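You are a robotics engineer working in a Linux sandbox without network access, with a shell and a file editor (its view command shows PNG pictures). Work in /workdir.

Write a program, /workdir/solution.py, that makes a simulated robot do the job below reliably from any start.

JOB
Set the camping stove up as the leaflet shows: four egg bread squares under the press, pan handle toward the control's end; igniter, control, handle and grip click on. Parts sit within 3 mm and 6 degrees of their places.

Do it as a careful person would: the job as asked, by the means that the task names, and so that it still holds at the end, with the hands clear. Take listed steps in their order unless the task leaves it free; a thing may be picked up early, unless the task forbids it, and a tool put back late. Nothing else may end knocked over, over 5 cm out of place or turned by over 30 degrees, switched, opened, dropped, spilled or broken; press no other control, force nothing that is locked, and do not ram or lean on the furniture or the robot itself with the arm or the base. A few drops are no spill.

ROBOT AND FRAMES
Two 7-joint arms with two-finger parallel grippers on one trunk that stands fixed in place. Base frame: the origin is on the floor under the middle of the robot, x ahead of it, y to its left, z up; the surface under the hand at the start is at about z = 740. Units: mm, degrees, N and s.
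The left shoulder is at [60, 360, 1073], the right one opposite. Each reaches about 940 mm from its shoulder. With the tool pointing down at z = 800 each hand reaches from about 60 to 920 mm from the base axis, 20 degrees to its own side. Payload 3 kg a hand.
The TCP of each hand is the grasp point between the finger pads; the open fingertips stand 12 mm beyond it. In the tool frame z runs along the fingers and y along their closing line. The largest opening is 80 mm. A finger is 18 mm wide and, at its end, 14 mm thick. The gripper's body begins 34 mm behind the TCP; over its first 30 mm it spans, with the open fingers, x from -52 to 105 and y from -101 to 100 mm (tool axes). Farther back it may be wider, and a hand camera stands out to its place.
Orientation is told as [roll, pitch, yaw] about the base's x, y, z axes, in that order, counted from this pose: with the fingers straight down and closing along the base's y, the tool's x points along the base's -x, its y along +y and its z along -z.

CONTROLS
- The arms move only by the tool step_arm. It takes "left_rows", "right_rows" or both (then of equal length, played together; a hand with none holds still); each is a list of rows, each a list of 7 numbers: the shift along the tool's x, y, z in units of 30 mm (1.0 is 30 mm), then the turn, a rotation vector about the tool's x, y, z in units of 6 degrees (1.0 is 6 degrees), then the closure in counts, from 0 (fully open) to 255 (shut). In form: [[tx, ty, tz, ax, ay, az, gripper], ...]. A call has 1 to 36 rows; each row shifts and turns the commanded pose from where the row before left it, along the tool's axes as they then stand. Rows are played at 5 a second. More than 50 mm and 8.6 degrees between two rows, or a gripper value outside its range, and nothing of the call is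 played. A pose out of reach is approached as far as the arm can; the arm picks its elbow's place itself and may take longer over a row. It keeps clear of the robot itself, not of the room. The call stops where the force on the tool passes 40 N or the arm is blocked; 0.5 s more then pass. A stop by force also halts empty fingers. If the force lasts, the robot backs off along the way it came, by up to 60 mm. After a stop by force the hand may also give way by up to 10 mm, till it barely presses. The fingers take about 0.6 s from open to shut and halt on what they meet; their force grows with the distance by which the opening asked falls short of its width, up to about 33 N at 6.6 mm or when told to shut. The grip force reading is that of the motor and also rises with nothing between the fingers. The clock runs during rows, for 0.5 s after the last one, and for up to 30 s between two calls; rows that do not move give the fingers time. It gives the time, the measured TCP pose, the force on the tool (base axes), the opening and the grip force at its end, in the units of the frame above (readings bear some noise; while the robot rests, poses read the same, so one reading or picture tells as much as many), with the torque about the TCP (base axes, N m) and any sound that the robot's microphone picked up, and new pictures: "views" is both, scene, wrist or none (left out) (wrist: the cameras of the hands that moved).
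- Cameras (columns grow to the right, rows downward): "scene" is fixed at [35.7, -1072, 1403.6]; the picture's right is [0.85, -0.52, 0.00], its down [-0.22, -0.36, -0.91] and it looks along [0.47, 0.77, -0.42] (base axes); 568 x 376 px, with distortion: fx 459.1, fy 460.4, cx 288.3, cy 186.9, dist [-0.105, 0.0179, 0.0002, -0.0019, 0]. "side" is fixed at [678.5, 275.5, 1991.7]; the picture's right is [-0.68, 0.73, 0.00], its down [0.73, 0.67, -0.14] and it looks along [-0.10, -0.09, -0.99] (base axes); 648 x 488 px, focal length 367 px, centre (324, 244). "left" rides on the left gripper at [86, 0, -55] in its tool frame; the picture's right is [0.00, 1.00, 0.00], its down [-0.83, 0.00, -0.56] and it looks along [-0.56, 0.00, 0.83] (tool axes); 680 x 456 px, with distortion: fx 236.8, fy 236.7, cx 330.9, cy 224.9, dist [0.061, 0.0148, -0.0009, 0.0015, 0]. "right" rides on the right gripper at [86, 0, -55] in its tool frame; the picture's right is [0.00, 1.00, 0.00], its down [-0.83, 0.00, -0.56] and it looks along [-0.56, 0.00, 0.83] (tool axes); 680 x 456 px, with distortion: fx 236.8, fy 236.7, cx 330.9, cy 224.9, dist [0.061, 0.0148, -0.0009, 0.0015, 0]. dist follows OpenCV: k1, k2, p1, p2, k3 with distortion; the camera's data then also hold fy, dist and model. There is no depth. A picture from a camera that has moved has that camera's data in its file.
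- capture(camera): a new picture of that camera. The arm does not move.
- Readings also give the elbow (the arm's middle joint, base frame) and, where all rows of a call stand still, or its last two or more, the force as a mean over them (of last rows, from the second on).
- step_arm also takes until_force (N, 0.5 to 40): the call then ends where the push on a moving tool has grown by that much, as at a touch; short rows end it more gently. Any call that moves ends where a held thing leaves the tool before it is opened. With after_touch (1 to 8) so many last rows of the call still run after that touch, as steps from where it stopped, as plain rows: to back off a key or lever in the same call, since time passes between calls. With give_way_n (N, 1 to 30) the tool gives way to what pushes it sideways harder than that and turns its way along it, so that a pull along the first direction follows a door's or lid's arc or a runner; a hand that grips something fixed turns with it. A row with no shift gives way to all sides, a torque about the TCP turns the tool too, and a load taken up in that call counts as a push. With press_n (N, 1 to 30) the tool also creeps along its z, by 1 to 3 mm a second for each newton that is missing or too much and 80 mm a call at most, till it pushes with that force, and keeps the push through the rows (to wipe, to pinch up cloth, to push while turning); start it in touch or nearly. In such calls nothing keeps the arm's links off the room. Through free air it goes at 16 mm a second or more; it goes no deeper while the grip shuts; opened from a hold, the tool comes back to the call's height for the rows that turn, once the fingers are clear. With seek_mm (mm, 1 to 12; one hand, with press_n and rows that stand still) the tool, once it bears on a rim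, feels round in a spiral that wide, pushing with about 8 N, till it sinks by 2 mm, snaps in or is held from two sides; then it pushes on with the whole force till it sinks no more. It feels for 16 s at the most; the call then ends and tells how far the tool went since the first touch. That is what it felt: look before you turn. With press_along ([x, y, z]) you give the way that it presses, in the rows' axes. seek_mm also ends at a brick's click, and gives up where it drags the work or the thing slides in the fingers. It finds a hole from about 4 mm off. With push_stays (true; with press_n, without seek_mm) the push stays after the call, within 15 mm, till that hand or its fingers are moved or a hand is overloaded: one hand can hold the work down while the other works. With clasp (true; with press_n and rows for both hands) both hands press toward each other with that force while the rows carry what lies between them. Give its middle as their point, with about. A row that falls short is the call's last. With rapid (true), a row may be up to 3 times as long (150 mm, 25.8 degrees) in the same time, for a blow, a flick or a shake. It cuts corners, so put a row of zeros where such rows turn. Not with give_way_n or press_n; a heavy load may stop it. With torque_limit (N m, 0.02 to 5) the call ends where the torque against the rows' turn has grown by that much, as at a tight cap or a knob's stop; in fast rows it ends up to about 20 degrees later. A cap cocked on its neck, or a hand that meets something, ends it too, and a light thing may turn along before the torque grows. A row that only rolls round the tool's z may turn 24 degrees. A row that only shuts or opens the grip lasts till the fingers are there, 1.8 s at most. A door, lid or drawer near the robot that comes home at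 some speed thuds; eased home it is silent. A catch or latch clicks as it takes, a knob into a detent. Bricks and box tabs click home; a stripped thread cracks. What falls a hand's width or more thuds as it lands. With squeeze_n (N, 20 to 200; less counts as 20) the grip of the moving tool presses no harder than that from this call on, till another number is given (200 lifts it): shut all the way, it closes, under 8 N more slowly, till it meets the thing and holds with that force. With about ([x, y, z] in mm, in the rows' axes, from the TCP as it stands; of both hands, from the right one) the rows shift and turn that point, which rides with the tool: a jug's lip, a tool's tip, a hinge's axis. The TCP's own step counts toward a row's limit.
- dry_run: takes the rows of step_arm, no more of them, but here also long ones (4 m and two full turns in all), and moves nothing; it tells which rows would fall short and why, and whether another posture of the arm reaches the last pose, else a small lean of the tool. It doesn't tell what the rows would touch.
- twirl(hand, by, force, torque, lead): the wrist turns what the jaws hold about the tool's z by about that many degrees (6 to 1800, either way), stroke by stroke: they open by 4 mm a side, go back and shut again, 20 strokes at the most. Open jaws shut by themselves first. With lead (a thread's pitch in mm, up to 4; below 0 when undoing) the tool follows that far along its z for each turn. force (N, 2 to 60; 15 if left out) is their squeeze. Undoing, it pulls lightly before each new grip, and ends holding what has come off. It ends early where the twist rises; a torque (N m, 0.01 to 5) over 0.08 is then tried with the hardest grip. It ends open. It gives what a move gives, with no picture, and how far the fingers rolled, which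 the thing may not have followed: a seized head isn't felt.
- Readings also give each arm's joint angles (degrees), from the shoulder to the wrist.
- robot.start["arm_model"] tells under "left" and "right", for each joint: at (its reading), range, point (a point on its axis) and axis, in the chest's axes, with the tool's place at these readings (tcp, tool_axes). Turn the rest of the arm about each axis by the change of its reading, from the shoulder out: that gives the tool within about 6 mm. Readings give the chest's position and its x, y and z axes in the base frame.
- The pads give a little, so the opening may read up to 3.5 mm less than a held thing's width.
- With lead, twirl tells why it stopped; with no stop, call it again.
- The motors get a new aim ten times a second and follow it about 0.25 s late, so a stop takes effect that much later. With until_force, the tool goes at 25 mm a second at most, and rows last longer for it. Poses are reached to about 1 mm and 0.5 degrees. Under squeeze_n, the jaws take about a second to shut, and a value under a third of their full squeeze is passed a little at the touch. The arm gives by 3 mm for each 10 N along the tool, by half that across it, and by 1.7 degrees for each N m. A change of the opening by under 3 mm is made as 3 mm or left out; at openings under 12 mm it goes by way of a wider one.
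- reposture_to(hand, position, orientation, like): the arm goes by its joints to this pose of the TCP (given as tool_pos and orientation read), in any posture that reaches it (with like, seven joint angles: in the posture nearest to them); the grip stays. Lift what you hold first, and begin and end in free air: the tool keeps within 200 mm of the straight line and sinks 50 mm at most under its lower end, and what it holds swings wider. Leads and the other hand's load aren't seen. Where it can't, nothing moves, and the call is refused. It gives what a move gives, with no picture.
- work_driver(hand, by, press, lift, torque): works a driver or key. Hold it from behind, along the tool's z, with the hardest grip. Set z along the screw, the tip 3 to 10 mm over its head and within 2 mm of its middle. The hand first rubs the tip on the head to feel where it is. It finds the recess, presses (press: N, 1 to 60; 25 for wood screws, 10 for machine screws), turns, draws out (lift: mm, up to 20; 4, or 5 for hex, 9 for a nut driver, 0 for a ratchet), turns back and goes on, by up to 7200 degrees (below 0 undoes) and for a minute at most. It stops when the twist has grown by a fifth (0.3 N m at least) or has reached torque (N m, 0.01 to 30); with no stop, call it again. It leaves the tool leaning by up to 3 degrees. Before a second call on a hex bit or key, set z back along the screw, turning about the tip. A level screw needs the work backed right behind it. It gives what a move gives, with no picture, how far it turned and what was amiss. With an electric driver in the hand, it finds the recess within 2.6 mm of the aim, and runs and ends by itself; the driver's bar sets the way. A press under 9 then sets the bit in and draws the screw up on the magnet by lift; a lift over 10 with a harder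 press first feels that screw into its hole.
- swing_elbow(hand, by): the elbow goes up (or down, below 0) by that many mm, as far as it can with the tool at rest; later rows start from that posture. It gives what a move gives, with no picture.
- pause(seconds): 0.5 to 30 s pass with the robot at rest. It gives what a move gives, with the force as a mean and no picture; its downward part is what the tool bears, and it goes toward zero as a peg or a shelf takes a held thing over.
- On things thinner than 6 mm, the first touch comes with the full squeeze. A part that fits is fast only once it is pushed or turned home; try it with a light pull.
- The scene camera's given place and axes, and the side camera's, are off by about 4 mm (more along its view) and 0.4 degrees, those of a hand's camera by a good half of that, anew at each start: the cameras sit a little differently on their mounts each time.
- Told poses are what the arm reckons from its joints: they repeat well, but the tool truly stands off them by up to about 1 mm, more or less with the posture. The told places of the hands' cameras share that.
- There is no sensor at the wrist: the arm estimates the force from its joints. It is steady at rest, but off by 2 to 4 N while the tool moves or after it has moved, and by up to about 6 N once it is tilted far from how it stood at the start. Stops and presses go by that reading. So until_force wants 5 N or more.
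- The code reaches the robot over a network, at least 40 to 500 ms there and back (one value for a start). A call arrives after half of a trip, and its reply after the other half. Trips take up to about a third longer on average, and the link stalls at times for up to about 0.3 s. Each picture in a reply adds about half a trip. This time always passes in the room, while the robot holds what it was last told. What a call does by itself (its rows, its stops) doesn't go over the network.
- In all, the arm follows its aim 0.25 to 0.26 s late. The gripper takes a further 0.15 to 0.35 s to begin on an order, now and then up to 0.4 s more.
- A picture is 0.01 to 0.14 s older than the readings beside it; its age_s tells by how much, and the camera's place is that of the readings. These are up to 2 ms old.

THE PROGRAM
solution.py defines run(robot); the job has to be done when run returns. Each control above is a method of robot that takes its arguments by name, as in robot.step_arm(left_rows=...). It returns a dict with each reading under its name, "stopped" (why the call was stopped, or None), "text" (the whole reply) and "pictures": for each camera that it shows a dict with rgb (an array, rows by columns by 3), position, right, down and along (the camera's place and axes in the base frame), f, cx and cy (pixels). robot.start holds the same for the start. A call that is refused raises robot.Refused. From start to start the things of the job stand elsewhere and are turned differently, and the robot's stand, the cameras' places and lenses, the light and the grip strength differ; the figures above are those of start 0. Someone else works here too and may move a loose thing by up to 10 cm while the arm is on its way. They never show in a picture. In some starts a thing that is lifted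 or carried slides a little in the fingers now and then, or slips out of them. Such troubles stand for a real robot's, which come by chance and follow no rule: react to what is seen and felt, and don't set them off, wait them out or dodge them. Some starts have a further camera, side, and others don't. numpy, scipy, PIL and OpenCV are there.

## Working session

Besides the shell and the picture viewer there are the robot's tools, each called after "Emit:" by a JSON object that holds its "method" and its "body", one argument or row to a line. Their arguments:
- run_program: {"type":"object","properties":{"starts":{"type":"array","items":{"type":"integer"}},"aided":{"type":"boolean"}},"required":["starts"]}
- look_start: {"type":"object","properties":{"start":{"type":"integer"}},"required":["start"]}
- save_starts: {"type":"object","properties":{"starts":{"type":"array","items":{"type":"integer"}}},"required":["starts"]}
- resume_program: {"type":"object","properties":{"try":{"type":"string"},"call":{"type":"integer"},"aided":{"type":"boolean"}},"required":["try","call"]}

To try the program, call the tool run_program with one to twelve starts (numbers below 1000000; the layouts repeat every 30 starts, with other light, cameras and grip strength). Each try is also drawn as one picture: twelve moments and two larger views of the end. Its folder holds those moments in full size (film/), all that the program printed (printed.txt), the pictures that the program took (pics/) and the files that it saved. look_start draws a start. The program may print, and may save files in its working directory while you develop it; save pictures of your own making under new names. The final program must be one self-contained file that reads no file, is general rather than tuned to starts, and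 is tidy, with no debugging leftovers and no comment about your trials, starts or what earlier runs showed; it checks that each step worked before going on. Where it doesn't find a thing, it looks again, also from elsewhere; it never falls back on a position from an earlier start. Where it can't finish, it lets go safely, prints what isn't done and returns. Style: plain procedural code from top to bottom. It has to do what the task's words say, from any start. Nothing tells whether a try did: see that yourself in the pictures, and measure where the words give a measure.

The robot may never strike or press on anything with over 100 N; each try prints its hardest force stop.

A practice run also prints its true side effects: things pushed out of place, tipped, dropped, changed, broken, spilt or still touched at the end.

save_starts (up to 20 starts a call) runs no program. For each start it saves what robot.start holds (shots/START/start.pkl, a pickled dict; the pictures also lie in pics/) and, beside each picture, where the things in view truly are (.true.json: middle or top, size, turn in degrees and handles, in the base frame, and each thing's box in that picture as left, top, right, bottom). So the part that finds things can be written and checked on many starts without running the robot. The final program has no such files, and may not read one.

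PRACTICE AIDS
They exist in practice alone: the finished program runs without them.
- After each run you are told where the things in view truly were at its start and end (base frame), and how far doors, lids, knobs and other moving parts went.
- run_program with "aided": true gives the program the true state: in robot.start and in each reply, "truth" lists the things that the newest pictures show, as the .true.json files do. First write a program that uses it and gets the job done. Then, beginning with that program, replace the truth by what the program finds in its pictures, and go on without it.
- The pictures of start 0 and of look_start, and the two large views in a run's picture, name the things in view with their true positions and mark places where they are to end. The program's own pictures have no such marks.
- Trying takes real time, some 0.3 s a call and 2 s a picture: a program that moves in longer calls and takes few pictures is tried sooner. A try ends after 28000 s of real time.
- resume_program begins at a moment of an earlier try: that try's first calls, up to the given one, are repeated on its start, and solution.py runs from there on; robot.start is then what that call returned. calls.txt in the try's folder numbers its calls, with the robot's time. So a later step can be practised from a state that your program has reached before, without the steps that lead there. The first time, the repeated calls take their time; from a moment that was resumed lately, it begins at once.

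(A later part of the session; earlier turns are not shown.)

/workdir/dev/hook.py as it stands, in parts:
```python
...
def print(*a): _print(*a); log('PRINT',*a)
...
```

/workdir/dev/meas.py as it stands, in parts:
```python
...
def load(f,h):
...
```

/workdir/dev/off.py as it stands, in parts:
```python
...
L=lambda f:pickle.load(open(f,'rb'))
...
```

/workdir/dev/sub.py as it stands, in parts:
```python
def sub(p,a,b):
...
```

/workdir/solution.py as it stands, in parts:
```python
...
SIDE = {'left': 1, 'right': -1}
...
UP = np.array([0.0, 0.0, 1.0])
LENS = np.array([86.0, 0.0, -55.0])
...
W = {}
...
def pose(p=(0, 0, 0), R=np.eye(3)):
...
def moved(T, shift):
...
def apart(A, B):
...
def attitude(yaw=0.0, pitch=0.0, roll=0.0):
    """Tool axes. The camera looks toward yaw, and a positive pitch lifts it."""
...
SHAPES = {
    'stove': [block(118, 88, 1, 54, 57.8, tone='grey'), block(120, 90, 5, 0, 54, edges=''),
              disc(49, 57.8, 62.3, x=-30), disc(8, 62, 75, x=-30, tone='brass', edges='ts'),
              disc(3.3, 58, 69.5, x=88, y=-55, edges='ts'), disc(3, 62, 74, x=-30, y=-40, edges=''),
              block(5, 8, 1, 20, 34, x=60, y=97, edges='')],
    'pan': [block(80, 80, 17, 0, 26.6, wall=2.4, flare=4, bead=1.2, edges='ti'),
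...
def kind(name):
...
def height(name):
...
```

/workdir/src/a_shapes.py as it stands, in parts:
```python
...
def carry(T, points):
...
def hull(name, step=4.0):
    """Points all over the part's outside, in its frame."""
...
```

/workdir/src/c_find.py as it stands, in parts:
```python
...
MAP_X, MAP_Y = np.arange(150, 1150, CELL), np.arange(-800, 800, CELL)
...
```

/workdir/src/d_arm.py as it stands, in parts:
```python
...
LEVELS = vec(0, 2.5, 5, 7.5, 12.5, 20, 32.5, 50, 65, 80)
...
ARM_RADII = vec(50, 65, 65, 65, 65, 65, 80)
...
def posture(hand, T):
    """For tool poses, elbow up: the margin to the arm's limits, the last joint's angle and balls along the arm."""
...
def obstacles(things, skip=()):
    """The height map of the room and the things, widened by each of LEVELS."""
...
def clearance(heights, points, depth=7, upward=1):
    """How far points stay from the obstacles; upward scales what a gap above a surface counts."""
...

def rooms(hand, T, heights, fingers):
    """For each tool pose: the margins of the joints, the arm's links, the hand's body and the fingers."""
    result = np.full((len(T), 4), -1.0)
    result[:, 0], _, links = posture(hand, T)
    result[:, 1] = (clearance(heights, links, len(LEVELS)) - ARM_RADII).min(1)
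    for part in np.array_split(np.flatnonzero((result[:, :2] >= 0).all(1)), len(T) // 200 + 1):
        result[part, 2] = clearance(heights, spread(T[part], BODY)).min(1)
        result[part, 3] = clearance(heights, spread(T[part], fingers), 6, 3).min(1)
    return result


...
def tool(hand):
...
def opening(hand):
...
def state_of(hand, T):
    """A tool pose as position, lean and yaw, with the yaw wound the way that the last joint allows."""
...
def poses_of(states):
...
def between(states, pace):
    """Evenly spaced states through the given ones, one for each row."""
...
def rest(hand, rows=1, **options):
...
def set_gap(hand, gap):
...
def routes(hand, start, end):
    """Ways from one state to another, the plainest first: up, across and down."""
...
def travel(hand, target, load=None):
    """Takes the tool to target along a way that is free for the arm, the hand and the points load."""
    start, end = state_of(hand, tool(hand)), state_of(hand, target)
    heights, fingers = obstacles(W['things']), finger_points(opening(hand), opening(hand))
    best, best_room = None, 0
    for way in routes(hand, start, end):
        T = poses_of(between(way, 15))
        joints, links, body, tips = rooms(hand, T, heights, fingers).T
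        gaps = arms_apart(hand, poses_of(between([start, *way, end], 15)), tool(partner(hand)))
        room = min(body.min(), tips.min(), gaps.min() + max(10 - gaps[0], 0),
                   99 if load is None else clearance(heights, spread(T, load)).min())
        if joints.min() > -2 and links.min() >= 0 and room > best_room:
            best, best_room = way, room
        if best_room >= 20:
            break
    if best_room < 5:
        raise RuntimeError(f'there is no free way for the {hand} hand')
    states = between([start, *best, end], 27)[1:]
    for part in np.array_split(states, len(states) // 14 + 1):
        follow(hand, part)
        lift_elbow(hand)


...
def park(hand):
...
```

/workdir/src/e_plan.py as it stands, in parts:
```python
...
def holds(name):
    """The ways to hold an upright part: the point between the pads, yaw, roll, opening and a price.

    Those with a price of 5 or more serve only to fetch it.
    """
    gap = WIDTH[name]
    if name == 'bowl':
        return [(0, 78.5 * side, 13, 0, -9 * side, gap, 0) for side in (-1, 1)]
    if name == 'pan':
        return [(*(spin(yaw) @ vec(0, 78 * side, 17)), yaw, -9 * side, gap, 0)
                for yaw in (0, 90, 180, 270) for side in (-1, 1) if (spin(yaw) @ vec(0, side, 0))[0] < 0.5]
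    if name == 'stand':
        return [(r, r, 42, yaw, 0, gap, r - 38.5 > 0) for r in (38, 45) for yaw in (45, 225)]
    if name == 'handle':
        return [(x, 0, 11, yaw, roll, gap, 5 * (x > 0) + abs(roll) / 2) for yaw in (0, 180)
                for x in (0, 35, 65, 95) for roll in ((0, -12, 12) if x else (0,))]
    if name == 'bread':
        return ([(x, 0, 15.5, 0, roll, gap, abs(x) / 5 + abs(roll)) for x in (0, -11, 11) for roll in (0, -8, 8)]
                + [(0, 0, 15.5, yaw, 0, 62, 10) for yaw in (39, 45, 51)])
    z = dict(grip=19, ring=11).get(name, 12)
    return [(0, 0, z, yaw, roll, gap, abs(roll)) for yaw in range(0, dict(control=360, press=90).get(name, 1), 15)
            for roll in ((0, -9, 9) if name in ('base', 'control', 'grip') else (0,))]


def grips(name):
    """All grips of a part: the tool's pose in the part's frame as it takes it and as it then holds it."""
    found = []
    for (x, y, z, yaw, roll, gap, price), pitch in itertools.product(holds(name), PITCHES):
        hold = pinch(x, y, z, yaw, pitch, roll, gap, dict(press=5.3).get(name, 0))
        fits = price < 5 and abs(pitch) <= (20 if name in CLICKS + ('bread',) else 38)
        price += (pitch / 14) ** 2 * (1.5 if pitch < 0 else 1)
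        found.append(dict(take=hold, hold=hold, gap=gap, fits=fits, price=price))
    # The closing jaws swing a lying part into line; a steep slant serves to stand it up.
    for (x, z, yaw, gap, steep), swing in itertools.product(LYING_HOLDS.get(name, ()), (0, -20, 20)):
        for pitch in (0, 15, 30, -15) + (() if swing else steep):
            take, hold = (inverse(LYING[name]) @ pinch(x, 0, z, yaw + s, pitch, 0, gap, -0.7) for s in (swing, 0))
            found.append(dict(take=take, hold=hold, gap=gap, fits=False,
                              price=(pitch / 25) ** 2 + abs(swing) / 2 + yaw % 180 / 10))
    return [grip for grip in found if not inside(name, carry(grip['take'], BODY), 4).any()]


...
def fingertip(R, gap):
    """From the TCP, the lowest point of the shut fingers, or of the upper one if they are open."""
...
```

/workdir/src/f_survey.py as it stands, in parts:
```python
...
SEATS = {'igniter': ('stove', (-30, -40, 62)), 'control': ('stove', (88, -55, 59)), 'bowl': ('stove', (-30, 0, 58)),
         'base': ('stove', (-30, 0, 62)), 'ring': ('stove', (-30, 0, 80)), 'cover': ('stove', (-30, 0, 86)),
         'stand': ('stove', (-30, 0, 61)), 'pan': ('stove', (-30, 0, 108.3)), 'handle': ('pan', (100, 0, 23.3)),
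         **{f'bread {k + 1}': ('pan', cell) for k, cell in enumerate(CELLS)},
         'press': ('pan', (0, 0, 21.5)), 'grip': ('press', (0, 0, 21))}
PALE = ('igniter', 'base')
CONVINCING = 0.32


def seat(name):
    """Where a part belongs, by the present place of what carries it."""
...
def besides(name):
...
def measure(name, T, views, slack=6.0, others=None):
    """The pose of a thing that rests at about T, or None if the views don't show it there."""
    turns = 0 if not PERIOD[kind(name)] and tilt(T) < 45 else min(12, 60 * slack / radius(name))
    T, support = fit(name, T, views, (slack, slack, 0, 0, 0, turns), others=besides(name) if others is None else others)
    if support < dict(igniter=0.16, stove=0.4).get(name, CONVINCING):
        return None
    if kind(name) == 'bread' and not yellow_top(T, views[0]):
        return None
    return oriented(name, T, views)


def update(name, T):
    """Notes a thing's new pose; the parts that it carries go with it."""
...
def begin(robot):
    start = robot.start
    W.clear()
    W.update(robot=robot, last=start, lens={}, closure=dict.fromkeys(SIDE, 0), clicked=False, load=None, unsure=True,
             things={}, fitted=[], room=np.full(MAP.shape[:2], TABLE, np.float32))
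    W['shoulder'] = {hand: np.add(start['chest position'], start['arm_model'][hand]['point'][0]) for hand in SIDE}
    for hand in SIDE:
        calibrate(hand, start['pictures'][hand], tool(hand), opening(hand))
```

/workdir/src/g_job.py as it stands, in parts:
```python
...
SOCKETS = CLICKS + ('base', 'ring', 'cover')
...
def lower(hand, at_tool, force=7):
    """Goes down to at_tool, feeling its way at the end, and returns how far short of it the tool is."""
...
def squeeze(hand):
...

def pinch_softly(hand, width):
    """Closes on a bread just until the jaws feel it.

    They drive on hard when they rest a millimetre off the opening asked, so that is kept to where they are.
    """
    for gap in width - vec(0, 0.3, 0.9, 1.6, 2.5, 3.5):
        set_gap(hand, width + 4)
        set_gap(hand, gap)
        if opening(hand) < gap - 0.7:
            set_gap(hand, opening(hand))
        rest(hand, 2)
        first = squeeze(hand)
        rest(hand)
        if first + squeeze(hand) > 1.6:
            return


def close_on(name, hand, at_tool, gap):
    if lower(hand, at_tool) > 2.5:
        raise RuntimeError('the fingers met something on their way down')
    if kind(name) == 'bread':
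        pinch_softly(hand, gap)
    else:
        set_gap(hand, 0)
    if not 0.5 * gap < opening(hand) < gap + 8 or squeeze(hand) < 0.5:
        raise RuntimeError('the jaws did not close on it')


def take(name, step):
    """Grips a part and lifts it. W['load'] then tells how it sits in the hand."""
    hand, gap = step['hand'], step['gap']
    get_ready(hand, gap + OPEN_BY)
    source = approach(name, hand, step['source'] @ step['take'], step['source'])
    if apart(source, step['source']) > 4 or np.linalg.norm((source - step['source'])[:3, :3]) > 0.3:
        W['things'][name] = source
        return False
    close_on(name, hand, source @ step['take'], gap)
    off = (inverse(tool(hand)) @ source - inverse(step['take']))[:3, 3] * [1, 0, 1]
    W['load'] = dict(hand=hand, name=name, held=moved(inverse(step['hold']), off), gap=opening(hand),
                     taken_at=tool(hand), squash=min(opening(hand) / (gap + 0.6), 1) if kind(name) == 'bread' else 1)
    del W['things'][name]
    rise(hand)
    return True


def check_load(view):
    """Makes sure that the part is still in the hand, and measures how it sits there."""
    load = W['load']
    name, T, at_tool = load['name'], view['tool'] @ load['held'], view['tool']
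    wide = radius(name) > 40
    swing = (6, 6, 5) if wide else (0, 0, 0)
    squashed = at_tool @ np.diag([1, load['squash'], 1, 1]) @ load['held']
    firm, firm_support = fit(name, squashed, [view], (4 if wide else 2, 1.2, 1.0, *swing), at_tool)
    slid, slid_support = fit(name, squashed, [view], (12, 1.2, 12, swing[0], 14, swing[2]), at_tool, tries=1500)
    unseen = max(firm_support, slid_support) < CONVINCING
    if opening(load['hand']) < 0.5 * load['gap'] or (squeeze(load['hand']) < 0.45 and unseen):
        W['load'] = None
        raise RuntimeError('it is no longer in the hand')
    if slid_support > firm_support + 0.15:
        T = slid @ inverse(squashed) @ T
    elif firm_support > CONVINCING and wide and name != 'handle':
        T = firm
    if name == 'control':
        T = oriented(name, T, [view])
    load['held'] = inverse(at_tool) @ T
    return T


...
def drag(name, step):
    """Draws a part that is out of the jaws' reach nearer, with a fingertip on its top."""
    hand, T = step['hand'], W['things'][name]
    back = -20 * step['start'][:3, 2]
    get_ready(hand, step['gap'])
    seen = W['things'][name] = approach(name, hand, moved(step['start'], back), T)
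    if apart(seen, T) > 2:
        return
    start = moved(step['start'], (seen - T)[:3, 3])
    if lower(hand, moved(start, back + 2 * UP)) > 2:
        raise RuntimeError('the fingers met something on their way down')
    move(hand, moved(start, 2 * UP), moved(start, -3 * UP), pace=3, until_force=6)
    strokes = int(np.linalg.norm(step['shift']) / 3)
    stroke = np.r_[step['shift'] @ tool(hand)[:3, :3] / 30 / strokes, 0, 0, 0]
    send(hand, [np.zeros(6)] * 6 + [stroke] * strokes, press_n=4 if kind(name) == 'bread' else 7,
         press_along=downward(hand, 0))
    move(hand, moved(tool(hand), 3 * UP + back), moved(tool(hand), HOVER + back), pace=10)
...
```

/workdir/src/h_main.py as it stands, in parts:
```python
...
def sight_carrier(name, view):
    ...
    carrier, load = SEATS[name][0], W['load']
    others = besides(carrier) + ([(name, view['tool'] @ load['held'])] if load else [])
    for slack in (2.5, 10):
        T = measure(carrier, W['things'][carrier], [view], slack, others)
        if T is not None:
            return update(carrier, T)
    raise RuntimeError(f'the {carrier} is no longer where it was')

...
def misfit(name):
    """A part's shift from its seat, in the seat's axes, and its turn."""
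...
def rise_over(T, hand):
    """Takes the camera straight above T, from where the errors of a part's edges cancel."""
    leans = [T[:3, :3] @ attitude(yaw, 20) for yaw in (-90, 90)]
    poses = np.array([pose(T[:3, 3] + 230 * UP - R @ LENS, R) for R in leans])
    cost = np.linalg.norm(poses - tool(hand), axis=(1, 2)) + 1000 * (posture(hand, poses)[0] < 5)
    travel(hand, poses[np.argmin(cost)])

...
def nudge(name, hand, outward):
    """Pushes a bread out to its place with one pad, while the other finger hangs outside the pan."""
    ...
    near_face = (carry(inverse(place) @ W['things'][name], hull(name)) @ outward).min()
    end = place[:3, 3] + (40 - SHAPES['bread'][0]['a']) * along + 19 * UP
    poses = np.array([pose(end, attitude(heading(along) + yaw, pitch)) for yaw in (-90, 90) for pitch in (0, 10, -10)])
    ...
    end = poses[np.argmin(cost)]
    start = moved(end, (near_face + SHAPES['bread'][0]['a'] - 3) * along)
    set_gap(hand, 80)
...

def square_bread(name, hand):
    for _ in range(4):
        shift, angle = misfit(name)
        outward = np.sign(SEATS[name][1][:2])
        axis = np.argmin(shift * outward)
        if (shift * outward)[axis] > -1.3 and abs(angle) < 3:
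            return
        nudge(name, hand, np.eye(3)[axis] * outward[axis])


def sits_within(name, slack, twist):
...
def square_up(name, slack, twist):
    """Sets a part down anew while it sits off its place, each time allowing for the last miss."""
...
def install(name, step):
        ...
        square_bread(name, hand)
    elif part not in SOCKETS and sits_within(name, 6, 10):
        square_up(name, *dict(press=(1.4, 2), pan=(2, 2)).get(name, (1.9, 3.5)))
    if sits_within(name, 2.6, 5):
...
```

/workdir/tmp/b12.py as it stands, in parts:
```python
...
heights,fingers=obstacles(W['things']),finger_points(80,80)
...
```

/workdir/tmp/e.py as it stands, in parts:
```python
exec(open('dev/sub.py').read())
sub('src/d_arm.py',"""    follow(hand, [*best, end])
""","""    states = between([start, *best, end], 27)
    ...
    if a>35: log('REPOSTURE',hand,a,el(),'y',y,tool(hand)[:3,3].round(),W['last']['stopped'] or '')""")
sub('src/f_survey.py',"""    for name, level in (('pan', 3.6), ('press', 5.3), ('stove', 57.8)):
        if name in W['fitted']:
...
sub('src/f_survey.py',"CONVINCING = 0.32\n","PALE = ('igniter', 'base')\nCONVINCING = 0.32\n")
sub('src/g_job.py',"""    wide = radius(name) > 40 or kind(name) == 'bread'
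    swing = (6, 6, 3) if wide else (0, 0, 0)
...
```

```bash
cd /workdir && cat > tmp/e1.py <<'EOF'
exec(open('dev/sub.py').read())
# 1 travel / rise_over
sub('src/d_arm.py','''def rooms(hand, T, heights, fingers):
    """For each tool pose: the margins of the joints, the arm's links, the hand's body and the fingers."""
    result = np.full((len(T), 4), -1.0)
    result[:, 0], _, links = posture(hand, T)
    result[:, 1] = (clearance(heights, links, len(LEVELS)) - ARM_RADII).min(1)
    for part in np.array_split(np.flatnonzero((result[:, :2] >= 0).all(1)), len(T) // 200 + 1):''',
'''def rooms(hand, T, heights, fingers, strain=0):
    """For each tool pose: the margins of the joints, the arm's links, the hand's body and the fingers."""
    result = np.full((len(T), 4), -1.0)
    result[:, 0], _, links = posture(hand, T)
    result[:, 0] += strain
    result[:, 1] = (clearance(heights, links, len(LEVELS)) - ARM_RADII).min(1)
    for part in np.array_split(np.flatnonzero((result[:, :2] >= 0).all(1)), len(T) // 200 + 1):''')
sub('src/d_arm.py','''    best, best_room = None, 0
    for way in routes(hand, start, end):
        T = poses_of(between(way, 15))
        joints, links, body, tips = rooms(hand, T, heights, fingers).T''','''    strain = 2 - min(*posture(hand, np.array([tool(hand), target]))[0], 0)
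    best, best_room = None, 0
    for way in routes(hand, start, end):
        T = poses_of(between(way, 15))
        _, _, body, tips = rooms(hand, T, heights, fingers, strain).T''')
sub('src/d_arm.py','''        if joints.min() > -2 and links.min() >= 0 and room > best_room:''','''        if room > best_room:''')
sub('src/h_main.py','''    leans = [T[:3, :3] @ attitude(yaw, 20) for yaw in (-90, 90)]
    poses = np.array([pose(T[:3, 3] + 230 * UP - R @ LENS, R) for R in leans])
    cost = np.linalg.norm(poses - tool(hand), axis=(1, 2)) + 1000 * (posture(hand, poses)[0] < 5)
''','''    leans = [(yaw, pitch) for yaw in (-90, 90, 0, 180) for pitch in (20, 12, 28)]
    poses = np.array([T @ pose(230 * UP - attitude(*lean) @ LENS, attitude(*lean)) for lean in leans])
    cost = (np.linalg.norm(poses - tool(hand), axis=(1, 2)) + 1000 * (posture(hand, poses)[0] < 5)
            + [400 * (yaw % 180 == 0) + 25 * abs(pitch - 20) for yaw, pitch in leans])
''')
# 2,3 cover, press
sub('src/e_plan.py',"z = dict(grip=19, ring=11).get(name, 12)","z = dict(grip=19, ring=11, cover=14).get(name, 12)")
sub('src/e_plan.py',"dict(press=5.3).get(name, 0)","9 if name == 'press' else 0")
sub('src/h_main.py','''    elif part not in SOCKETS and sits_within(name, 6, 10):
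        square_up(name, *dict(press=(1.4, 2), pan=(2, 2)).get(name, (1.9, 3.5)))''','''    elif sits_within(name, 6, 10):
        square_up(name, *dict(press=(1.4, 2), pan=(1.4, 2)).get(name, (2, 3.5)))''')
# 4 pinch
s=open('src/g_job.py').read()
a=s.index('def pinch_softly'); b=s.index('def take(')
s=s[:a]+'''def pinch_softly(hand, width):
    """Closes on a bread just until the jaws feel it, and tells whether they do.

    Jaws that come to rest a millimetre off the opening asked would not stay there, so they then close anew.
    """
    gap = width
    for attempt in range(16):
        set_gap(hand, width + 4 + 0.4 * (attempt % 3))
        set_gap(hand, gap)
        if opening(hand) < gap - 0.7:
            if attempt < 10:
                continue
            set_gap(hand, opening(hand))
        rest(hand, 2)
        first = squeeze(hand)
        rest(hand)
        if first + squeeze(hand) > 1.6:
            return True
        gap = max(gap - 0.45, width - 4)
    return False


def close_on(name, hand, at_tool, gap):
    if lower(hand, at_tool) > 2.5:
        raise RuntimeError('the fingers met something on their way down')
    if kind(name) == 'bread':
        felt = pinch_softly(hand, gap)
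    else:
        set_gap(hand, 0)
        felt = squeeze(hand) > 0.5
    if not felt or not 0.5 * gap < opening(hand) < gap + 8:
        raise RuntimeError('the jaws did not close on it')


'''+s[b:]
open('src/g_job.py','w').write(s)
# 5 thresholds
sub('src/f_survey.py',"CONVINCING = 0.32\n","""
# The share of its edges that has to show for a thing to count as seen.
CONVINCING = dict.fromkeys(SHAPES, 0.32) | dict(igniter=0.16, control=0.25, grip=0.25, base=0.25, stove=0.4)
""")
sub('src/f_survey.py',"if support < dict(igniter=0.16, stove=0.4).get(name, CONVINCING):","if support < CONVINCING[kind(name)]:")
sub('src/g_job.py',"unseen = max(firm_support, slid_support) < CONVINCING","unseen = max(firm_support, slid_support) < CONVINCING[kind(name)]")
sub('src/g_job.py',"elif firm_support > CONVINCING and wide and name != 'handle':","elif firm_support > CONVINCING[kind(name)] and wide and name != 'handle':")
# 6 blend, nudge, draw in
sub('src/h_main.py','''    others = besides(carrier) + ([(name, view['tool'] @ load['held'])] if load else [])
    for slack in (2.5, 10):
        T = measure(carrier, W['things'][carrier], [view], slack, others)
        if T is not None:
            return update(carrier, T)
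''','''    known, others = W['things'][carrier], besides(carrier) + ([(name, view['tool'] @ load['held'])] if load else [])
    for slack in (2.5, 10):
        T = measure(carrier, known, [view], slack, others)
        if T is not None:
            # Past the pan or a bread, little of it shows, so a small change counts only in part.
            trust = 0.35 if kind(name) in ('pan', 'bread') and apart(T, known) < 2.5 else 1
            return update(carrier, known + trust * (T - known))
''')
sub('src/h_main.py',"end = place[:3, 3] + (40 - SHAPES['bread'][0]['a']) * along + 19 * UP","end = place[:3, 3] + (39.4 - SHAPES['bread'][0]['a']) * along + 19 * UP")
sub('src/h_main.py',"start = moved(end, (near_face + SHAPES['bread'][0]['a'] - 3) * along)","start = moved(end, (near_face + SHAPES['bread'][0]['a'] - 2.5) * along)")
sub('src/h_main.py','''def square_bread(name, hand):
    for _ in range(4):
        shift, angle = misfit(name)
        outward = np.sign(SEATS[name][1][:2])
        axis = np.argmin(shift * outward)
        if (shift * outward)[axis] > -1.3 and abs(angle) < 3:
            return
        nudge(name, hand, np.eye(3)[axis] * outward[axis])
''','''def draw_back(name, hand):
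    """Slides a bread that lies too far out back to its place, with the shut fingers on its top."""
    T, R = W['things'][name], attitude(state_of(hand, tool(hand))[5])
    start = pose(T[:3, 3] + height(name) * UP - fingertip(R, 0), R)
    drag(name, dict(hand=hand, gap=0, start=start, shift=(seat(name) - T)[:3, 3] * [1, 1, 0]))


def square_bread(name, hand):
    outward = np.sign(SEATS[name][1][:2])
    for _ in range(5):
        shift, angle = misfit(name)
        axis = np.argmin(shift * outward)
        if (shift * outward)[axis] < -1.5 or abs(angle) > 3:
            nudge(name, hand, np.eye(3)[axis] * outward[axis])
        elif np.linalg.norm(shift) > 2.2:
            draw_back(name, hand)
        else:
            return
''')
sub('src/g_job.py',"strokes = int(np.linalg.norm(step['shift']) / 3)","strokes = int(np.linalg.norm(step['shift']) / 3) + 1")
sub('src/h_main.py','''    for hand in SIDE:
        set_gap(hand, 80) if tool(hand)[2, 3] > 950 else None
        park(hand)
''','''    for hand in SIDE:
        park(hand)
''')
EOF
python3 tmp/e1.py && python3 dev/build.py dev/hook.py && python3 -c "import ast;ast.parse(open('solution.py').read())" && cat tmp/b12.py | head -30
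```

```text
1854 lines
exec(open('/workdir/dev/off.py').read())
W.update(L(sorted(glob.glob('/workdir/runs/031_start2/w*.pkl'))[-1])); v=run_view('31_2',80); W['things']=v['things']; hand=v['hand']
start,end=state_of(hand,v['tool']),state_of(hand,parking(hand)); print(hand,start,end,posture(hand,v['tool'][None])[:2])
heights,fingers=obstacles(W['things']),finger_points(80,80)
for way in list(routes(hand,start,end))[::3]:
    T=poses_of(between(way,15)); r=rooms(hand,T,heights,fingers); gaps=arms_apart(hand,poses_of(between([start,*way,end],15)),parking(partner(hand)))
    print(way[1].round(),r.min(0),r.argmin(0),len(T),gaps.min(),gaps[0])
```

Emit:
{"method": "run_program", "body": {
  "starts": [0,4,5,7],
  "aided": true
}}

```text
start 0: the program ran to its end; ended at 1114 s after 604 calls; force stops 0; side effects: none; picture: runs/032_start0/film.png
truly, at the start (base frame, mm): camping stove middle [602.0, 65.0, 778.0], turned 179.0 degrees; drip bowl middle [574.0, 537.0, 747.0], turned -92.0 degrees; burner base middle [627.0, -206.0, 751.0], turned 85.0 degrees; flame ring middle [591.0, -105.0, 745.0], turned -22.0 degrees; flame cover middle [770.0, -264.0, 747.0], turned 65.0 degrees; pot stand middle [854.0, 519.0, 763.0], turned -160.0 degrees; griddle pan middle [508.0, 315.0, 756.0], turned 10.0 degrees; egg bread square middle [706.0, 320.0, 749.0], turned -178.0 degrees; egg bread square middle [773.0, 121.0, 749.0], turned -127.0 degrees; egg bread square middle [778.0, 25.0, 749.0], turned -80.0 degrees; egg bread square middle [752.0, -153.0, 749.0], turned -91.0 degrees; bread press middle [911.0, 309.0, 757.0], turned -170.0 degrees; igniter middle [389.0, -196.0, 747.0], turned -2.0 degrees; gas control middle [773.0, -58.0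, 750.0], turned -67.0 degrees; griddle handle middle [441.0, -125.0, 748.0], turned 91.0 degrees; press grip middle [934.0, -266.0, 753.0], turned -136.0 degrees
truly, at the end (base frame, mm): camping stove middle [602.0, 64.0, 778.0], turned 179.0 degrees; drip bowl middle [633.0, 70.0, 805.0], turned -133.0 degrees; burner base middle [633.0, 71.0, 813.0], turned 7.0 degrees; pot stand middle [633.0, 71.0, 824.0], turned -92.0 degrees; griddle pan middle [614.0, 71.0, 864.0], turned 179.0 degrees; egg bread square middle [669.0, 33.0, 861.0], turned 89.0 degrees; egg bread square middle [595.0, 110.0, 861.0], turned 179.0 degrees; egg bread square middle [593.0, 34.0, 861.0], turned 89.0 degrees; bread press middle [631.0, 71.0, 887.0], turned 89.0 degrees; gas control middle [515.0, 128.0, 809.0], turned 178.0 degrees; griddle handle middle [479.0, 73.0, 878.0], turned 179.0 degrees; press grip middle [631.0, 71.0, 905.0], turned -6.0 degrees; white hen egg middle [575.0, -447.0, 775.0], turned -90.0 degrees; brown hen egg middle [575.0, -535.0, 775.0], turned -90.0 degrees
bowl: it is no longer in the hand
bowl: it is no longer where it was
The stove is set up.
TRUE MISFIT bowl 1.0, base 1.0, ring 1.0, cover 1.0, stand 1.0/-1, pan 1.6/0, bread 0.8/0, bread 1.3/0, bread 1.0/0, bread 1.4/0, press 1.2/0, igniter 0.5, control 0.5/-1, handle 1.6/0, grip 1.2

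start 4: the program ran to its end; ended at 921 s after 532 calls; force stops 0; side effects: none; picture: runs/032_start4/film.png
truly, at the start (base frame, mm): camping stove middle [606.0, 56.0, 778.0], turned -97.0 degrees; drip bowl middle [615.0, 510.0, 747.0], turned 74.0 degrees; burner base middle [707.0, -199.0, 751.0], turned 67.0 degrees; flame ring middle [538.0, -198.0, 745.0], turned -11.0 degrees; flame cover middle [935.0, -267.0, 747.0], turned 68.0 degrees; pot stand middle [910.0, 535.0, 763.0], turned 29.0 degrees; griddle pan middle [636.0, 295.0, 756.0], turned 0.0 degrees; egg bread square middle [789.0, 182.0, 749.0], turned 25.0 degrees; egg bread square middle [785.0, 103.0, 749.0], turned -88.0 degrees; egg bread square middle [803.0, 17.0, 749.0], turned -79.0 degrees; egg bread square middle [773.0, -55.0, 749.0], turned -79.0 degrees; bread press middle [847.0, 332.0, 757.0], turned 74.0 degrees; igniter middle [801.0, -240.0, 747.0], turned 137.0 degrees; gas control middle [696.0, -296.0, 750.0], turned -117.0 degrees; griddle handle middle [547.0, -121.0, 748.0], turned -12.0 degrees; press grip middle [804.0, -165.0, 753.0], turned -126.0 degrees
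truly, at the end (base frame, mm): camping stove middle [606.0, 56.0, 778.0], turned -97.0 degrees; drip bowl middle [603.0, 87.0, 805.0], turned 27.0 degrees; burner base middle [603.0, 87.0, 813.0], turned 59.0 degrees; pot stand middle [604.0, 87.0, 824.0], turned -97.0 degrees; griddle pan middle [601.0, 70.0, 864.0], turned -97.0 degrees; egg bread square middle [569.0, 129.0, 861.0], turned 173.0 degrees; egg bread square middle [634.0, 44.0, 861.0], turned 82.0 degrees; egg bread square middle [562.0, 55.0, 861.0], turned -8.0 degrees; bread press middle [603.0, 86.0, 887.0], turned -97.0 degrees; igniter middle [563.0, 92.0, 814.0], turned -24.0 degrees; gas control middle [533.0, -23.0, 809.0], turned -99.0 degrees; griddle handle middle [584.0, -64.0, 878.0], turned -97.0 degrees; press grip middle [603.0, 86.0, 905.0], turned -134.0 degrees; white hen egg middle [575.0, -447.0, 775.0], turned -90.0 degrees; brown hen egg middle [575.0, -535.0, 775.0], turned -90.0 degrees; white hen egg middle [635.0, -447.0, 775.0], turned -90.0 degrees
The stove is set up.
TRUE MISFIT bowl 0.5, base 0.5, ring 0.5, cover 1.5, stand 1.3/0, pan 0.4/0, bread 0.9/-0, bread 1.1/-0, bread 1.6/-1, bread 1.6/-1, press 0.7/0, igniter 0.5, control 1.1/-2, handle 0.4/0, grip 0.7

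start 5: the program ran to its end; ended at 250 s after 134 calls; force stops 0; side effects: camp bowl is still touched; picture: runs/032_start5/film.png
truly, at the start (base frame, mm): camping stove middle [525.0, 59.0, 778.0], turned 166.0 degrees; drip bowl middle [639.0, 565.0, 747.0], turned -160.0 degrees; burner base middle [498.0, -122.0, 751.0], turned -162.0 degrees; flame ring middle [690.0, -232.0, 745.0], turned 76.0 degrees; flame cover middle [861.0, -281.0, 747.0], turned 91.0 degrees; pot stand middle [906.0, 537.0, 763.0], turned -5.0 degrees; griddle pan middle [645.0, 323.0, 756.0], turned -15.0 degrees; egg bread square middle [725.0, 137.0, 749.0], turned 13.0 degrees; egg bread square middle [802.0, 136.0, 749.0], turned -89.0 degrees; egg bread square middle [810.0, 11.0, 749.0], turned -83.0 degrees; egg bread square middle [729.0, 37.0, 749.0], turned -76.0 degrees; bread press middle [858.0, 356.0, 757.0], turned -100.0 degrees; igniter middle [756.0, -49.0, 747.0], turned 13.0 degrees; gas control middle [865.0, -199.0, 750.0], turned 8.0 degrees; griddle handle middle [738.0, -123.0, 748.0], turned 162.0 degrees; press grip middle [518.0, -203.0, 753.0], turned -106.0 degrees
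truly, at the end (base frame, mm): camping stove middle [525.0, 59.0, 778.0], turned 166.0 degrees; drip bowl middle [643.0, 568.0, 949.0], turned -163.0 degrees; burner base middle [498.0, -122.0, 751.0], turned -162.0 degrees; flame ring middle [690.0, -232.0, 745.0], turned 76.0 degrees; flame cover middle [861.0, -281.0, 747.0], turned 91.0 degrees; pot stand middle [906.0, 537.0, 763.0], turned -5.0 degrees; griddle pan middle [645.0, 323.0, 756.0], turned -15.0 degrees; egg bread square middle [725.0, 137.0, 749.0], turned 13.0 degrees; egg bread square middle [802.0, 136.0, 749.0], turned -89.0 degrees; egg bread square middle [810.0, 11.0, 749.0], turned -83.0 degrees; egg bread square middle [729.0, 37.0, 749.0], turned -76.0 degrees; bread press middle [858.0, 356.0, 757.0], turned -100.0 degrees; igniter middle [565.0, 97.0, 814.0], turned -111.0 degrees; gas control middle [454.0, 140.0, 809.0], turned 166.0 degrees; griddle handle middle [723.0, -101.0, 748.0], turned 0.0 degrees; press grip middle [518.0, -203.0, 753.0], turned -106.0 degrees
bowl: there is no free way for the left hand
bowl: there is no free way for the left hand
bowl: there is no free way for the left hand
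bowl: there is no free way for the left hand
bowl: there is no free way for the left hand
bowl: there is no free way for the left hand
bowl: there is no free way for the left hand
bowl: there is no free way for the left hand
bowl: there is no free way for the left hand
bowl: there is no free way for the left hand
bowl: there is no free way for the left hand
bowl: there is no free way for the left hand
withdrawing: there is no free way for the left hand
withdrawing: there is no free way for the left hand
withdrawing: there is no free way for the left hand
Not done: bowl, base, ring, cover, stand, pan, handle, bread 1, bread 2, bread 3, bread 4, press, grip
TRUE MISFIT bowl 516.9 dz144, base 189.6 dz-62, ring 320.0 dz-80, cover 456.5 dz-86, stand 592.9/9 dz-61, pan 278.5/179 dz-108, bread 133.8/27 dz-112, bread 206.8/15 dz-112, bread 221.7/21 dz-112, bread 136.7/28 dz-112, press 424.0/4 dz-130, igniter 0.6, control 0.8/0, handle 281.1/-166 dz-130, grip 264.3 dz-152

start 7: the program ran to its end; ended at 721 s after 357 calls; force stops 0; side effects: camp frame is still touched; picture: runs/032_start7/film.png
truly, at the start (base frame, mm): camping stove middle [634.0, -27.0, 778.0], turned -94.0 degrees; drip bowl middle [559.0, 433.0, 747.0], turned -54.0 degrees; burner base middle [400.0, -212.0, 751.0], turned -26.0 degrees; flame ring middle [633.0, -224.0, 745.0], turned 20.0 degrees; flame cover middle [737.0, -276.0, 747.0], turned 66.0 degrees; pot stand middle [891.0, 420.0, 763.0], turned 37.0 degrees; griddle pan middle [637.0, 207.0, 756.0], turned -3.0 degrees; egg bread square middle [801.0, 69.0, 749.0], turned -83.0 degrees; egg bread square middle [804.0, -1.0, 749.0], turned -91.0 degrees; egg bread square middle [429.0, -89.0, 749.0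], turned 43.0 degrees; egg bread square middle [791.0, -75.0, 749.0], turned 110.0 degrees; bread press middle [867.0, 215.0, 757.0], turned -97.0 degrees; igniter middle [436.0, 33.0, 747.0], turned -5.0 degrees; gas control middle [795.0, -162.0, 750.0], turned 121.0 degrees; griddle handle middle [499.0, -212.0, 748.0], turned -89.0 degrees; press grip middle [866.0, -406.0, 753.0], turned -143.0 degrees
truly, at the end (base frame, mm): camping stove middle [634.0, -27.0, 778.0], turned -93.0 degrees; drip bowl middle [628.0, 3.0, 805.0], turned -135.0 degrees; burner base middle [629.0, 3.0, 813.0], turned -25.0 degrees; flame ring middle [629.0, 2.0, 825.0], turned -104.0 degrees; flame cover middle [629.0, 3.0, 833.0], turned 92.0 degrees; pot stand middle [890.0, 420.0, 938.0], turned 37.0 degrees; griddle pan middle [637.0, 207.0, 756.0], turned -3.0 degrees; egg bread square middle [403.0, 83.0, 749.0], turned 32.0 degrees; egg bread square middle [726.0, 373.0, 749.0], turned -90.0 degrees; egg bread square middle [429.0, -89.0, 749.0], turned 43.0 degrees; egg bread square middle [791.0, -75.0, 749.0], turned 110.0 degrees; bread press middle [867.0, 215.0, 757.0], turned -97.0 degrees; igniter middle [588.0, 6.0, 814.0], turned 23.0 degrees; gas control middle [567.0, -111.0, 809.0], turned -93.0 degrees; griddle handle middle [725.0, -298.0, 748.0], turned -60.0 degrees; press grip middle [866.0, -406.0, 753.0], turned -143.0 degrees
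control: the left arm was stopped: stopped in row 4 (left hand): the arm was blocked; the commanded pose is now the measured one
control: the left arm was stopped: stopped in row 3 (left hand): the arm was blocked; the commanded pose is now the measured one
control: the left arm was stopped: stopped in row 3 (left hand): the arm was blocked; the commanded pose is now the measured one
bowl: it is no longer where it was
stand: there is no free way for the left hand
stand: there is no free way for the left hand
stand: there is no free way for the left hand
stand: there is no free way for the left hand
stand: there is no free way for the left hand
stand: there is no free way for the left hand
stand: there is no free way for the left hand
stand: there is no free way for the left hand
stand: there is no free way for the left hand
stand: there is no free way for the left hand
stand: there is no free way for the left hand
stand: there is no free way for the left hand
withdrawing: there is no free way for the left hand
withdrawing: there is no free way for the left hand
withdrawing: there is no free way for the left hand
Not done: stand, pan, handle, bread 1, bread 2, bread 3, bread 4, press, grip
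TRUE MISFIT bowl 0.7, base 0.5, ring 1.4, cover 0.5, stand 491.9/40 dz114, pan 204.7/90 dz-108, bread 194.2/35 dz-112, bread 339.1/3 dz-112, bread 169.8/-44 dz-112, bread 132.6/23 dz-112, press 318.8/-4 dz-130, igniter 0.9, control 0.8/0, handle 174.3/33 dz-130, grip 473.2 dz-152
```

```bash
cd /workdir; python3 dev/lg.py 032_5 170 260 | cut -c1-230 | head -50; echo; python3 dev/lg.py 032_7 0 800 'PRINT|PLAN|DRAG|SURVEY|MISFIT|END|REPOST|blocked' | cut -c1-260 | head -70
```

```text
185.2 fit handle v [18] s=0.52 d [-1. 0.2 0] [0 0 0.2] | err [-0.5 -0.3] z 0.0 yaw -0.5 0
189.2 r 9 {: 7} [786.0 -139.5 753.9] F [1.1 0.9 2.1] gap 38.8 0.0 el52
190.4 r 1 [786.1 -139.4 754.9] F [0.4 1.1 2.6] gap 22.5 41.0 el52
201.1 load handle prior | err [-0.4 0.2] z 0.3 yaw 0.2 0 gap 22.5
201.1 fit handle v [19] s=0.44 d [-1.6 -0.1 0.3] [-0.2 1.4 0.1] | err [-2. 0.1] z 0.6 yaw 0.3 0
201.1 fit handle v [19] s=0.43 d [-5.3 -0.1 -1.1] [0 5. 1.2] | err [-5.9 1.1] z -0.8 yaw 1.4 0
205.0 r 9 {: 5} [671.3 -100.8 754.9] F [1.2 0.0 1.6] gap 22.5 41.0 el43 TOUCH
207.6 fit handle v [20] s=0.56 d [0.2 -0.6 0] [0 0 0.2] | err [-0.3 0.6] z 0.0 yaw 0.2 0
207.6 PLAN bowl left final c0.5 take [707.5 526.3 757.7 4.5 7.8 -120] put [612.3 3.5 815.7 6.3 6.4 -134.2]
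231.8 fit bowl v [21] s=0.76 d [-0.3 0 0] 0 | err [-0.2 0.7] z 0.0 yaw 0.0 0
235.5 l 8 {: 7} [707.5 526.2 757.7] F [-2.1 2.2 -0.4] gap 20.0 0.0 el38
236.7 l 1 [707.4 526.1 757.7] F [-1.9 2.3 -0.3] gap 2.8 41.0 el38
238.3 PRINT bowl: there is no free way for the left hand
240.3 PRINT bowl: there is no free way for the left hand
242.2 PRINT bowl: there is no free way for the left hand
244.0 PRINT bowl: there is no free way for the left hand
245.3 PRINT bowl: there is no free way for the left hand
246.6 PRINT bowl: there is no free way for the left hand
246.6 PRINT bowl: there is no free way for the left hand
246.6 PRINT bowl: there is no free way for the left hand
246.6 PRINT bowl: there is no free way for the left hand
246.6 PRINT bowl: there is no free way for the left hand
246.6 PRINT bowl: there is no free way for the left hand
246.6 PRINT bowl: there is no free way for the left hand
246.6 PRINT withdrawing: there is no free way for the left hand
246.6 PRINT withdrawing: there is no free way for the left hand
246.6 PRINT withdrawing: there is no free way for the left hand
246.6 PRINT Not done: bowl base ring cover stand pan handle bread 1 bread 2 bread 3 bread 4 press grip
246.6 END real 275 cpu 27
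246.6 PRINT TRUE MISFIT bowl 516.9 dz144 base 189.6 dz-62 ring 320.0 dz-80 cover 456.5 dz-86 stand 592.9/9 dz-61 pan 278.5/179 dz-108 bread 133.8/27 dz-112 bread 206.8/15 dz-112 bread 221.7/21 dz-112 bread 136.

24.6 REPOSTURE left 37 37 y 393.0 [400 370 1150.]
35.3 SURVEY missing []
35.3 PLAN igniter left layover c21.7 take [439.1 31.5 756.2 1.8 42. -2.5] put [696.6 68.7 814.6 -40 26.6 -123.6]
80.6 REPOSTURE left 65 49 y 351.8 [696. 69. 865.]
88.2 PLAN igniter left final c3.0 take [689.8 58.2 812.8 0.3 5. -3.6] put [588. 5.3 817. 2.8 4.2 -33.6]
120.5 PLAN control right final c2.1 take [793.6 -162.9 755. 0 0 14.2] put [566.2 -111.3 814. 0 0 161.3]
127.6 REPOSTURE left 51 51 y 419.0 [435. 302. 1009.]
129.8 l 10 [412.6 345.2 1008.6] F [0.9 -1.4 -0.2] gap 23.8 0.1 el56 stopped in row 4 left hand: the arm was blocked; the commanded pose is now the measured one
129.8 PRINT control: the left arm was stopped: stopped in row 4 left hand: the arm was blocked; the commanded pose is now the measured one
148.1 REPOSTURE left 51 51 y 417.0 [435. 300 1009.]
150.3 l 10 [415.6 338.7 1008.9] F [2.5 0.7 0.0] gap 79.6 0.0 el56 stopped in row 3 left hand: the arm was blocked; the commanded pose is now the measured one
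150.3 PRINT control: the left arm was stopped: stopped in row 3 left hand: the arm was blocked; the commanded pose is now the measured one
157.9 REPOSTURE left 40 40 y 309.9 [740 329. 1000.]
169.2 REPOSTURE left 54 54 y 420.1 [436. 300 1010.]
171.2 l 10 [422.5 325.9 1008.8] F [2.8 -1.6 -1.2] gap 79.6 0.1 el55 stopped in row 3 left hand: the arm was blocked; the commanded pose is now the measured one
171.2 PRINT control: the left arm was stopped: stopped in row 3 left hand: the arm was blocked; the commanded pose is now the measured one
179.4 REPOSTURE left 42 3 y 308.2 [740 331. 1000.]
203.2 SURVEY missing []
203.2 PLAN control right final c2.1 take [793.8 -163. 755. 0 0 14.5] put [565.4 -111.8 814. 0 0 161.5]
235.9 REPOSTURE right 46 46 y -320.3 [692. -139. 863.]
240.5 REPOSTURE right 81 59 y -350.0 [565. -112. 864.]
258.9 PLAN bread 1 left layover c30.0 take [799.7 67.2 758.5 7. -7.1 -135.5] put [403. 82.3 758.5 3.6 9.3 -21.]
269.0 REPOSTURE right 80 56 y -288.0 [438. -312. 1010.]
273.5 REPOSTURE right 78 42 y -278.9 [400 -370 1150.]
346.6 PLAN bread 2 None
346.6 DRAG bread 2 right [816. -4.4 773.1 6.5 -13.5 168.] [-39.8 69.4 0]
359.9 REPOSTURE left 68 34 y 423.8 [400 370 1149.]
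373.0 REPOSTURE right 36 18 y -256.1 [811. -6. 843.]
373.0 PLAN bread 2 None
373.0 DRAG bread 2 right [818.5 -1.9 773.1 6.5 -13.5 168.] [-39.9 69.3 0]
397.7 PLAN bread 2 left layover c14.0 take [765.3 67.2 758.5 0.1 5. -0.8] put [725.3 372.5 758.5 0 5. 0]
456.3 PLAN bowl left final c0.9 take [635.2 412. 757.7 2.3 8.7 75.] put [624. -74.3 815.7 9. -0.6 -3.6]
464.6 REPOSTURE left 54 16 y 326.1 [635. 413. 807.]
464.6 PRINT bowl: it is no longer where it was
502.5 SURVEY missing []
502.5 PLAN bowl left final c1.2 take [545.5 402. 758.4 0.2 10.3 60] put [602.5 -73.1 816.4 10.1 1.9 -18.5]
544.7 REPOSTURE left 42 14 y 213.8 [603. -74. 867.]
552.5 MISFIT bowl 0.4 -0.4 0.0
552.5 PLAN base left final c2.9 take [398.4 -213.4 755. 0 0 0] put [627.7 2.7 817. 0 0 -3.6]
579.5 MISFIT base -0.1 -0.1 0.0
579.5 PLAN ring right final c2.2 take [632.3 -224.7 754. 0 0 75.] put [628.2 2.3 834. 0 0 -48.3]
590.2 REPOSTURE left 36 36 y 391.9 [399. 370 1150.]
621.0 MISFIT ring 1.1 0.1 0.0
621.0 PLAN cover right final c0.3 take [737. -276.9 757. 0 5. 0] put [628.4 3.3 843. -2.2 4.5 26.7]
649.2 MISFIT cover 0.2 0.7 0.0
649.2 PLAN handle right layover c20.6 take [497.5 -162. 756.9 30 0.3 -89.5] put [700 -254.2 756.9 26. 15. -60]
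679.6 PLAN stand left final c3.1 take [837.1 425.7 785. 0 0 -8.] put [668.2 38.9 846. 0 0 -138.3]
690.3 REPOSTURE right 39 39 y -394.0 [400 -371. 1150.]
709.3 PRINT stand: there is no free way for the left hand
711.5 PRINT stand: there is no free way for the left hand
713.6 PRINT stand: there is no free way for the left hand
715.3 PRINT stand: there is no free way for the left hand
716.7 PRINT stand: there is no free way for the left hand
716.7 PRINT stand: there is no free way for the left hand
716.7 PRINT stand: there is no free way for the left hand
716.7 PRINT stand: there is no free way for the left hand
716.7 PRINT stand: there is no free way for the left hand
716.7 PRINT stand: there is no free way for the left hand
716.7 PRINT stand: there is no free way for the left hand
716.7 PRINT stand: there is no free way for the left hand
716.7 PRINT withdrawing: there is no free way for the left hand
716.7 PRINT withdrawing: there is no free way for the left hand
716.7 PRINT withdrawing: there is no free way for the left hand
716.7 PRINT Not done: stand pan handle bread 1 bread 2 bread 3 bread 4 press grip
716.7 END real 723 cpu 72
716.7 PRINT TRUE MISFIT bowl 0.7 base 0.5 ring 1.4 cover 0.5 stand 491.9/40 dz114 pan 204.7/90 dz-108 bread 194.2/35 dz-112 bread 339.1/3 dz-112 bread 169.8/-44 dz-112 bread 132.6/23 dz-112 press 318.8/-4 dz-13
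```

```bash
cd /workdir && ls runs/032_start7 | head -20; grep -n "" runs/032_start7/calls.txt | sed -n 66,76p | cut -c1-300; cat > tmp/b13.py <<'EOF'
exec(open('/workdir/dev/off.py').read())
for run,hand in (('032_start5','left'),('032_start7','left')):
    w=L(sorted(glob.glob(f'/workdir/runs/{run}/w*.pkl'))[-1]); W.update(w)
    print(run,'wall y',MAP_Y[(W['walls'][100]>2000)].min(), 'rear',MAP_X[W['walls'][:,320]>2000].min(), W['shoulder'])
    for n in('bowl','stand'):
        T=W['things'][n]; h=obstacles(W['things'],[n]); print(n,T[:3,3],clearance(h,carry(moved(T,200*UP),hull(n,8))).min())
EOF
python3 tmp/b13.py
```

```text
calls.txt
film
film.png
log.txt
pics
printed.txt
solution.py
v001.pkl
v002.pkl
v003.pkl
v004.pkl
v005.pkl
v006.pkl
v007.pkl
v008.pkl
v009.pkl
v010.pkl
v011.pkl
v012.pkl
v013.pkl
66:66 137.4 s capture
67:67 140.6 s step_arm
68:68 140.9 s capture
69:69 143.7 s step_arm
70:70 144.1 s capture
71:71 147.1 s step_arm
72:72 148.1 s swing_elbow
73:73 150.3 s step_arm
74:74 151.3 s step_arm
75:75 153.8 s step_arm
76:76 154.1 s capture
032_start5 wall y 647.5 rear 1052.5 {'left': array([  59.9,  360.1, 1073. ]), 'right': array([  59.9, -359.9, 1073. ])}
bowl [639.08 565.74 740.  ] 0.0
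stand [905.95 538.82 740.  ] 200.0
032_start7 wall y 545.0 rear 1050.0 {'left': array([  59.9,  360.1, 1073.1]), 'right': array([  59.9, -359.9, 1073.1])}
bowl [476.97 441.24 740.  ] 20.0
stand [890.35 418.27 740.  ] 200.0
```

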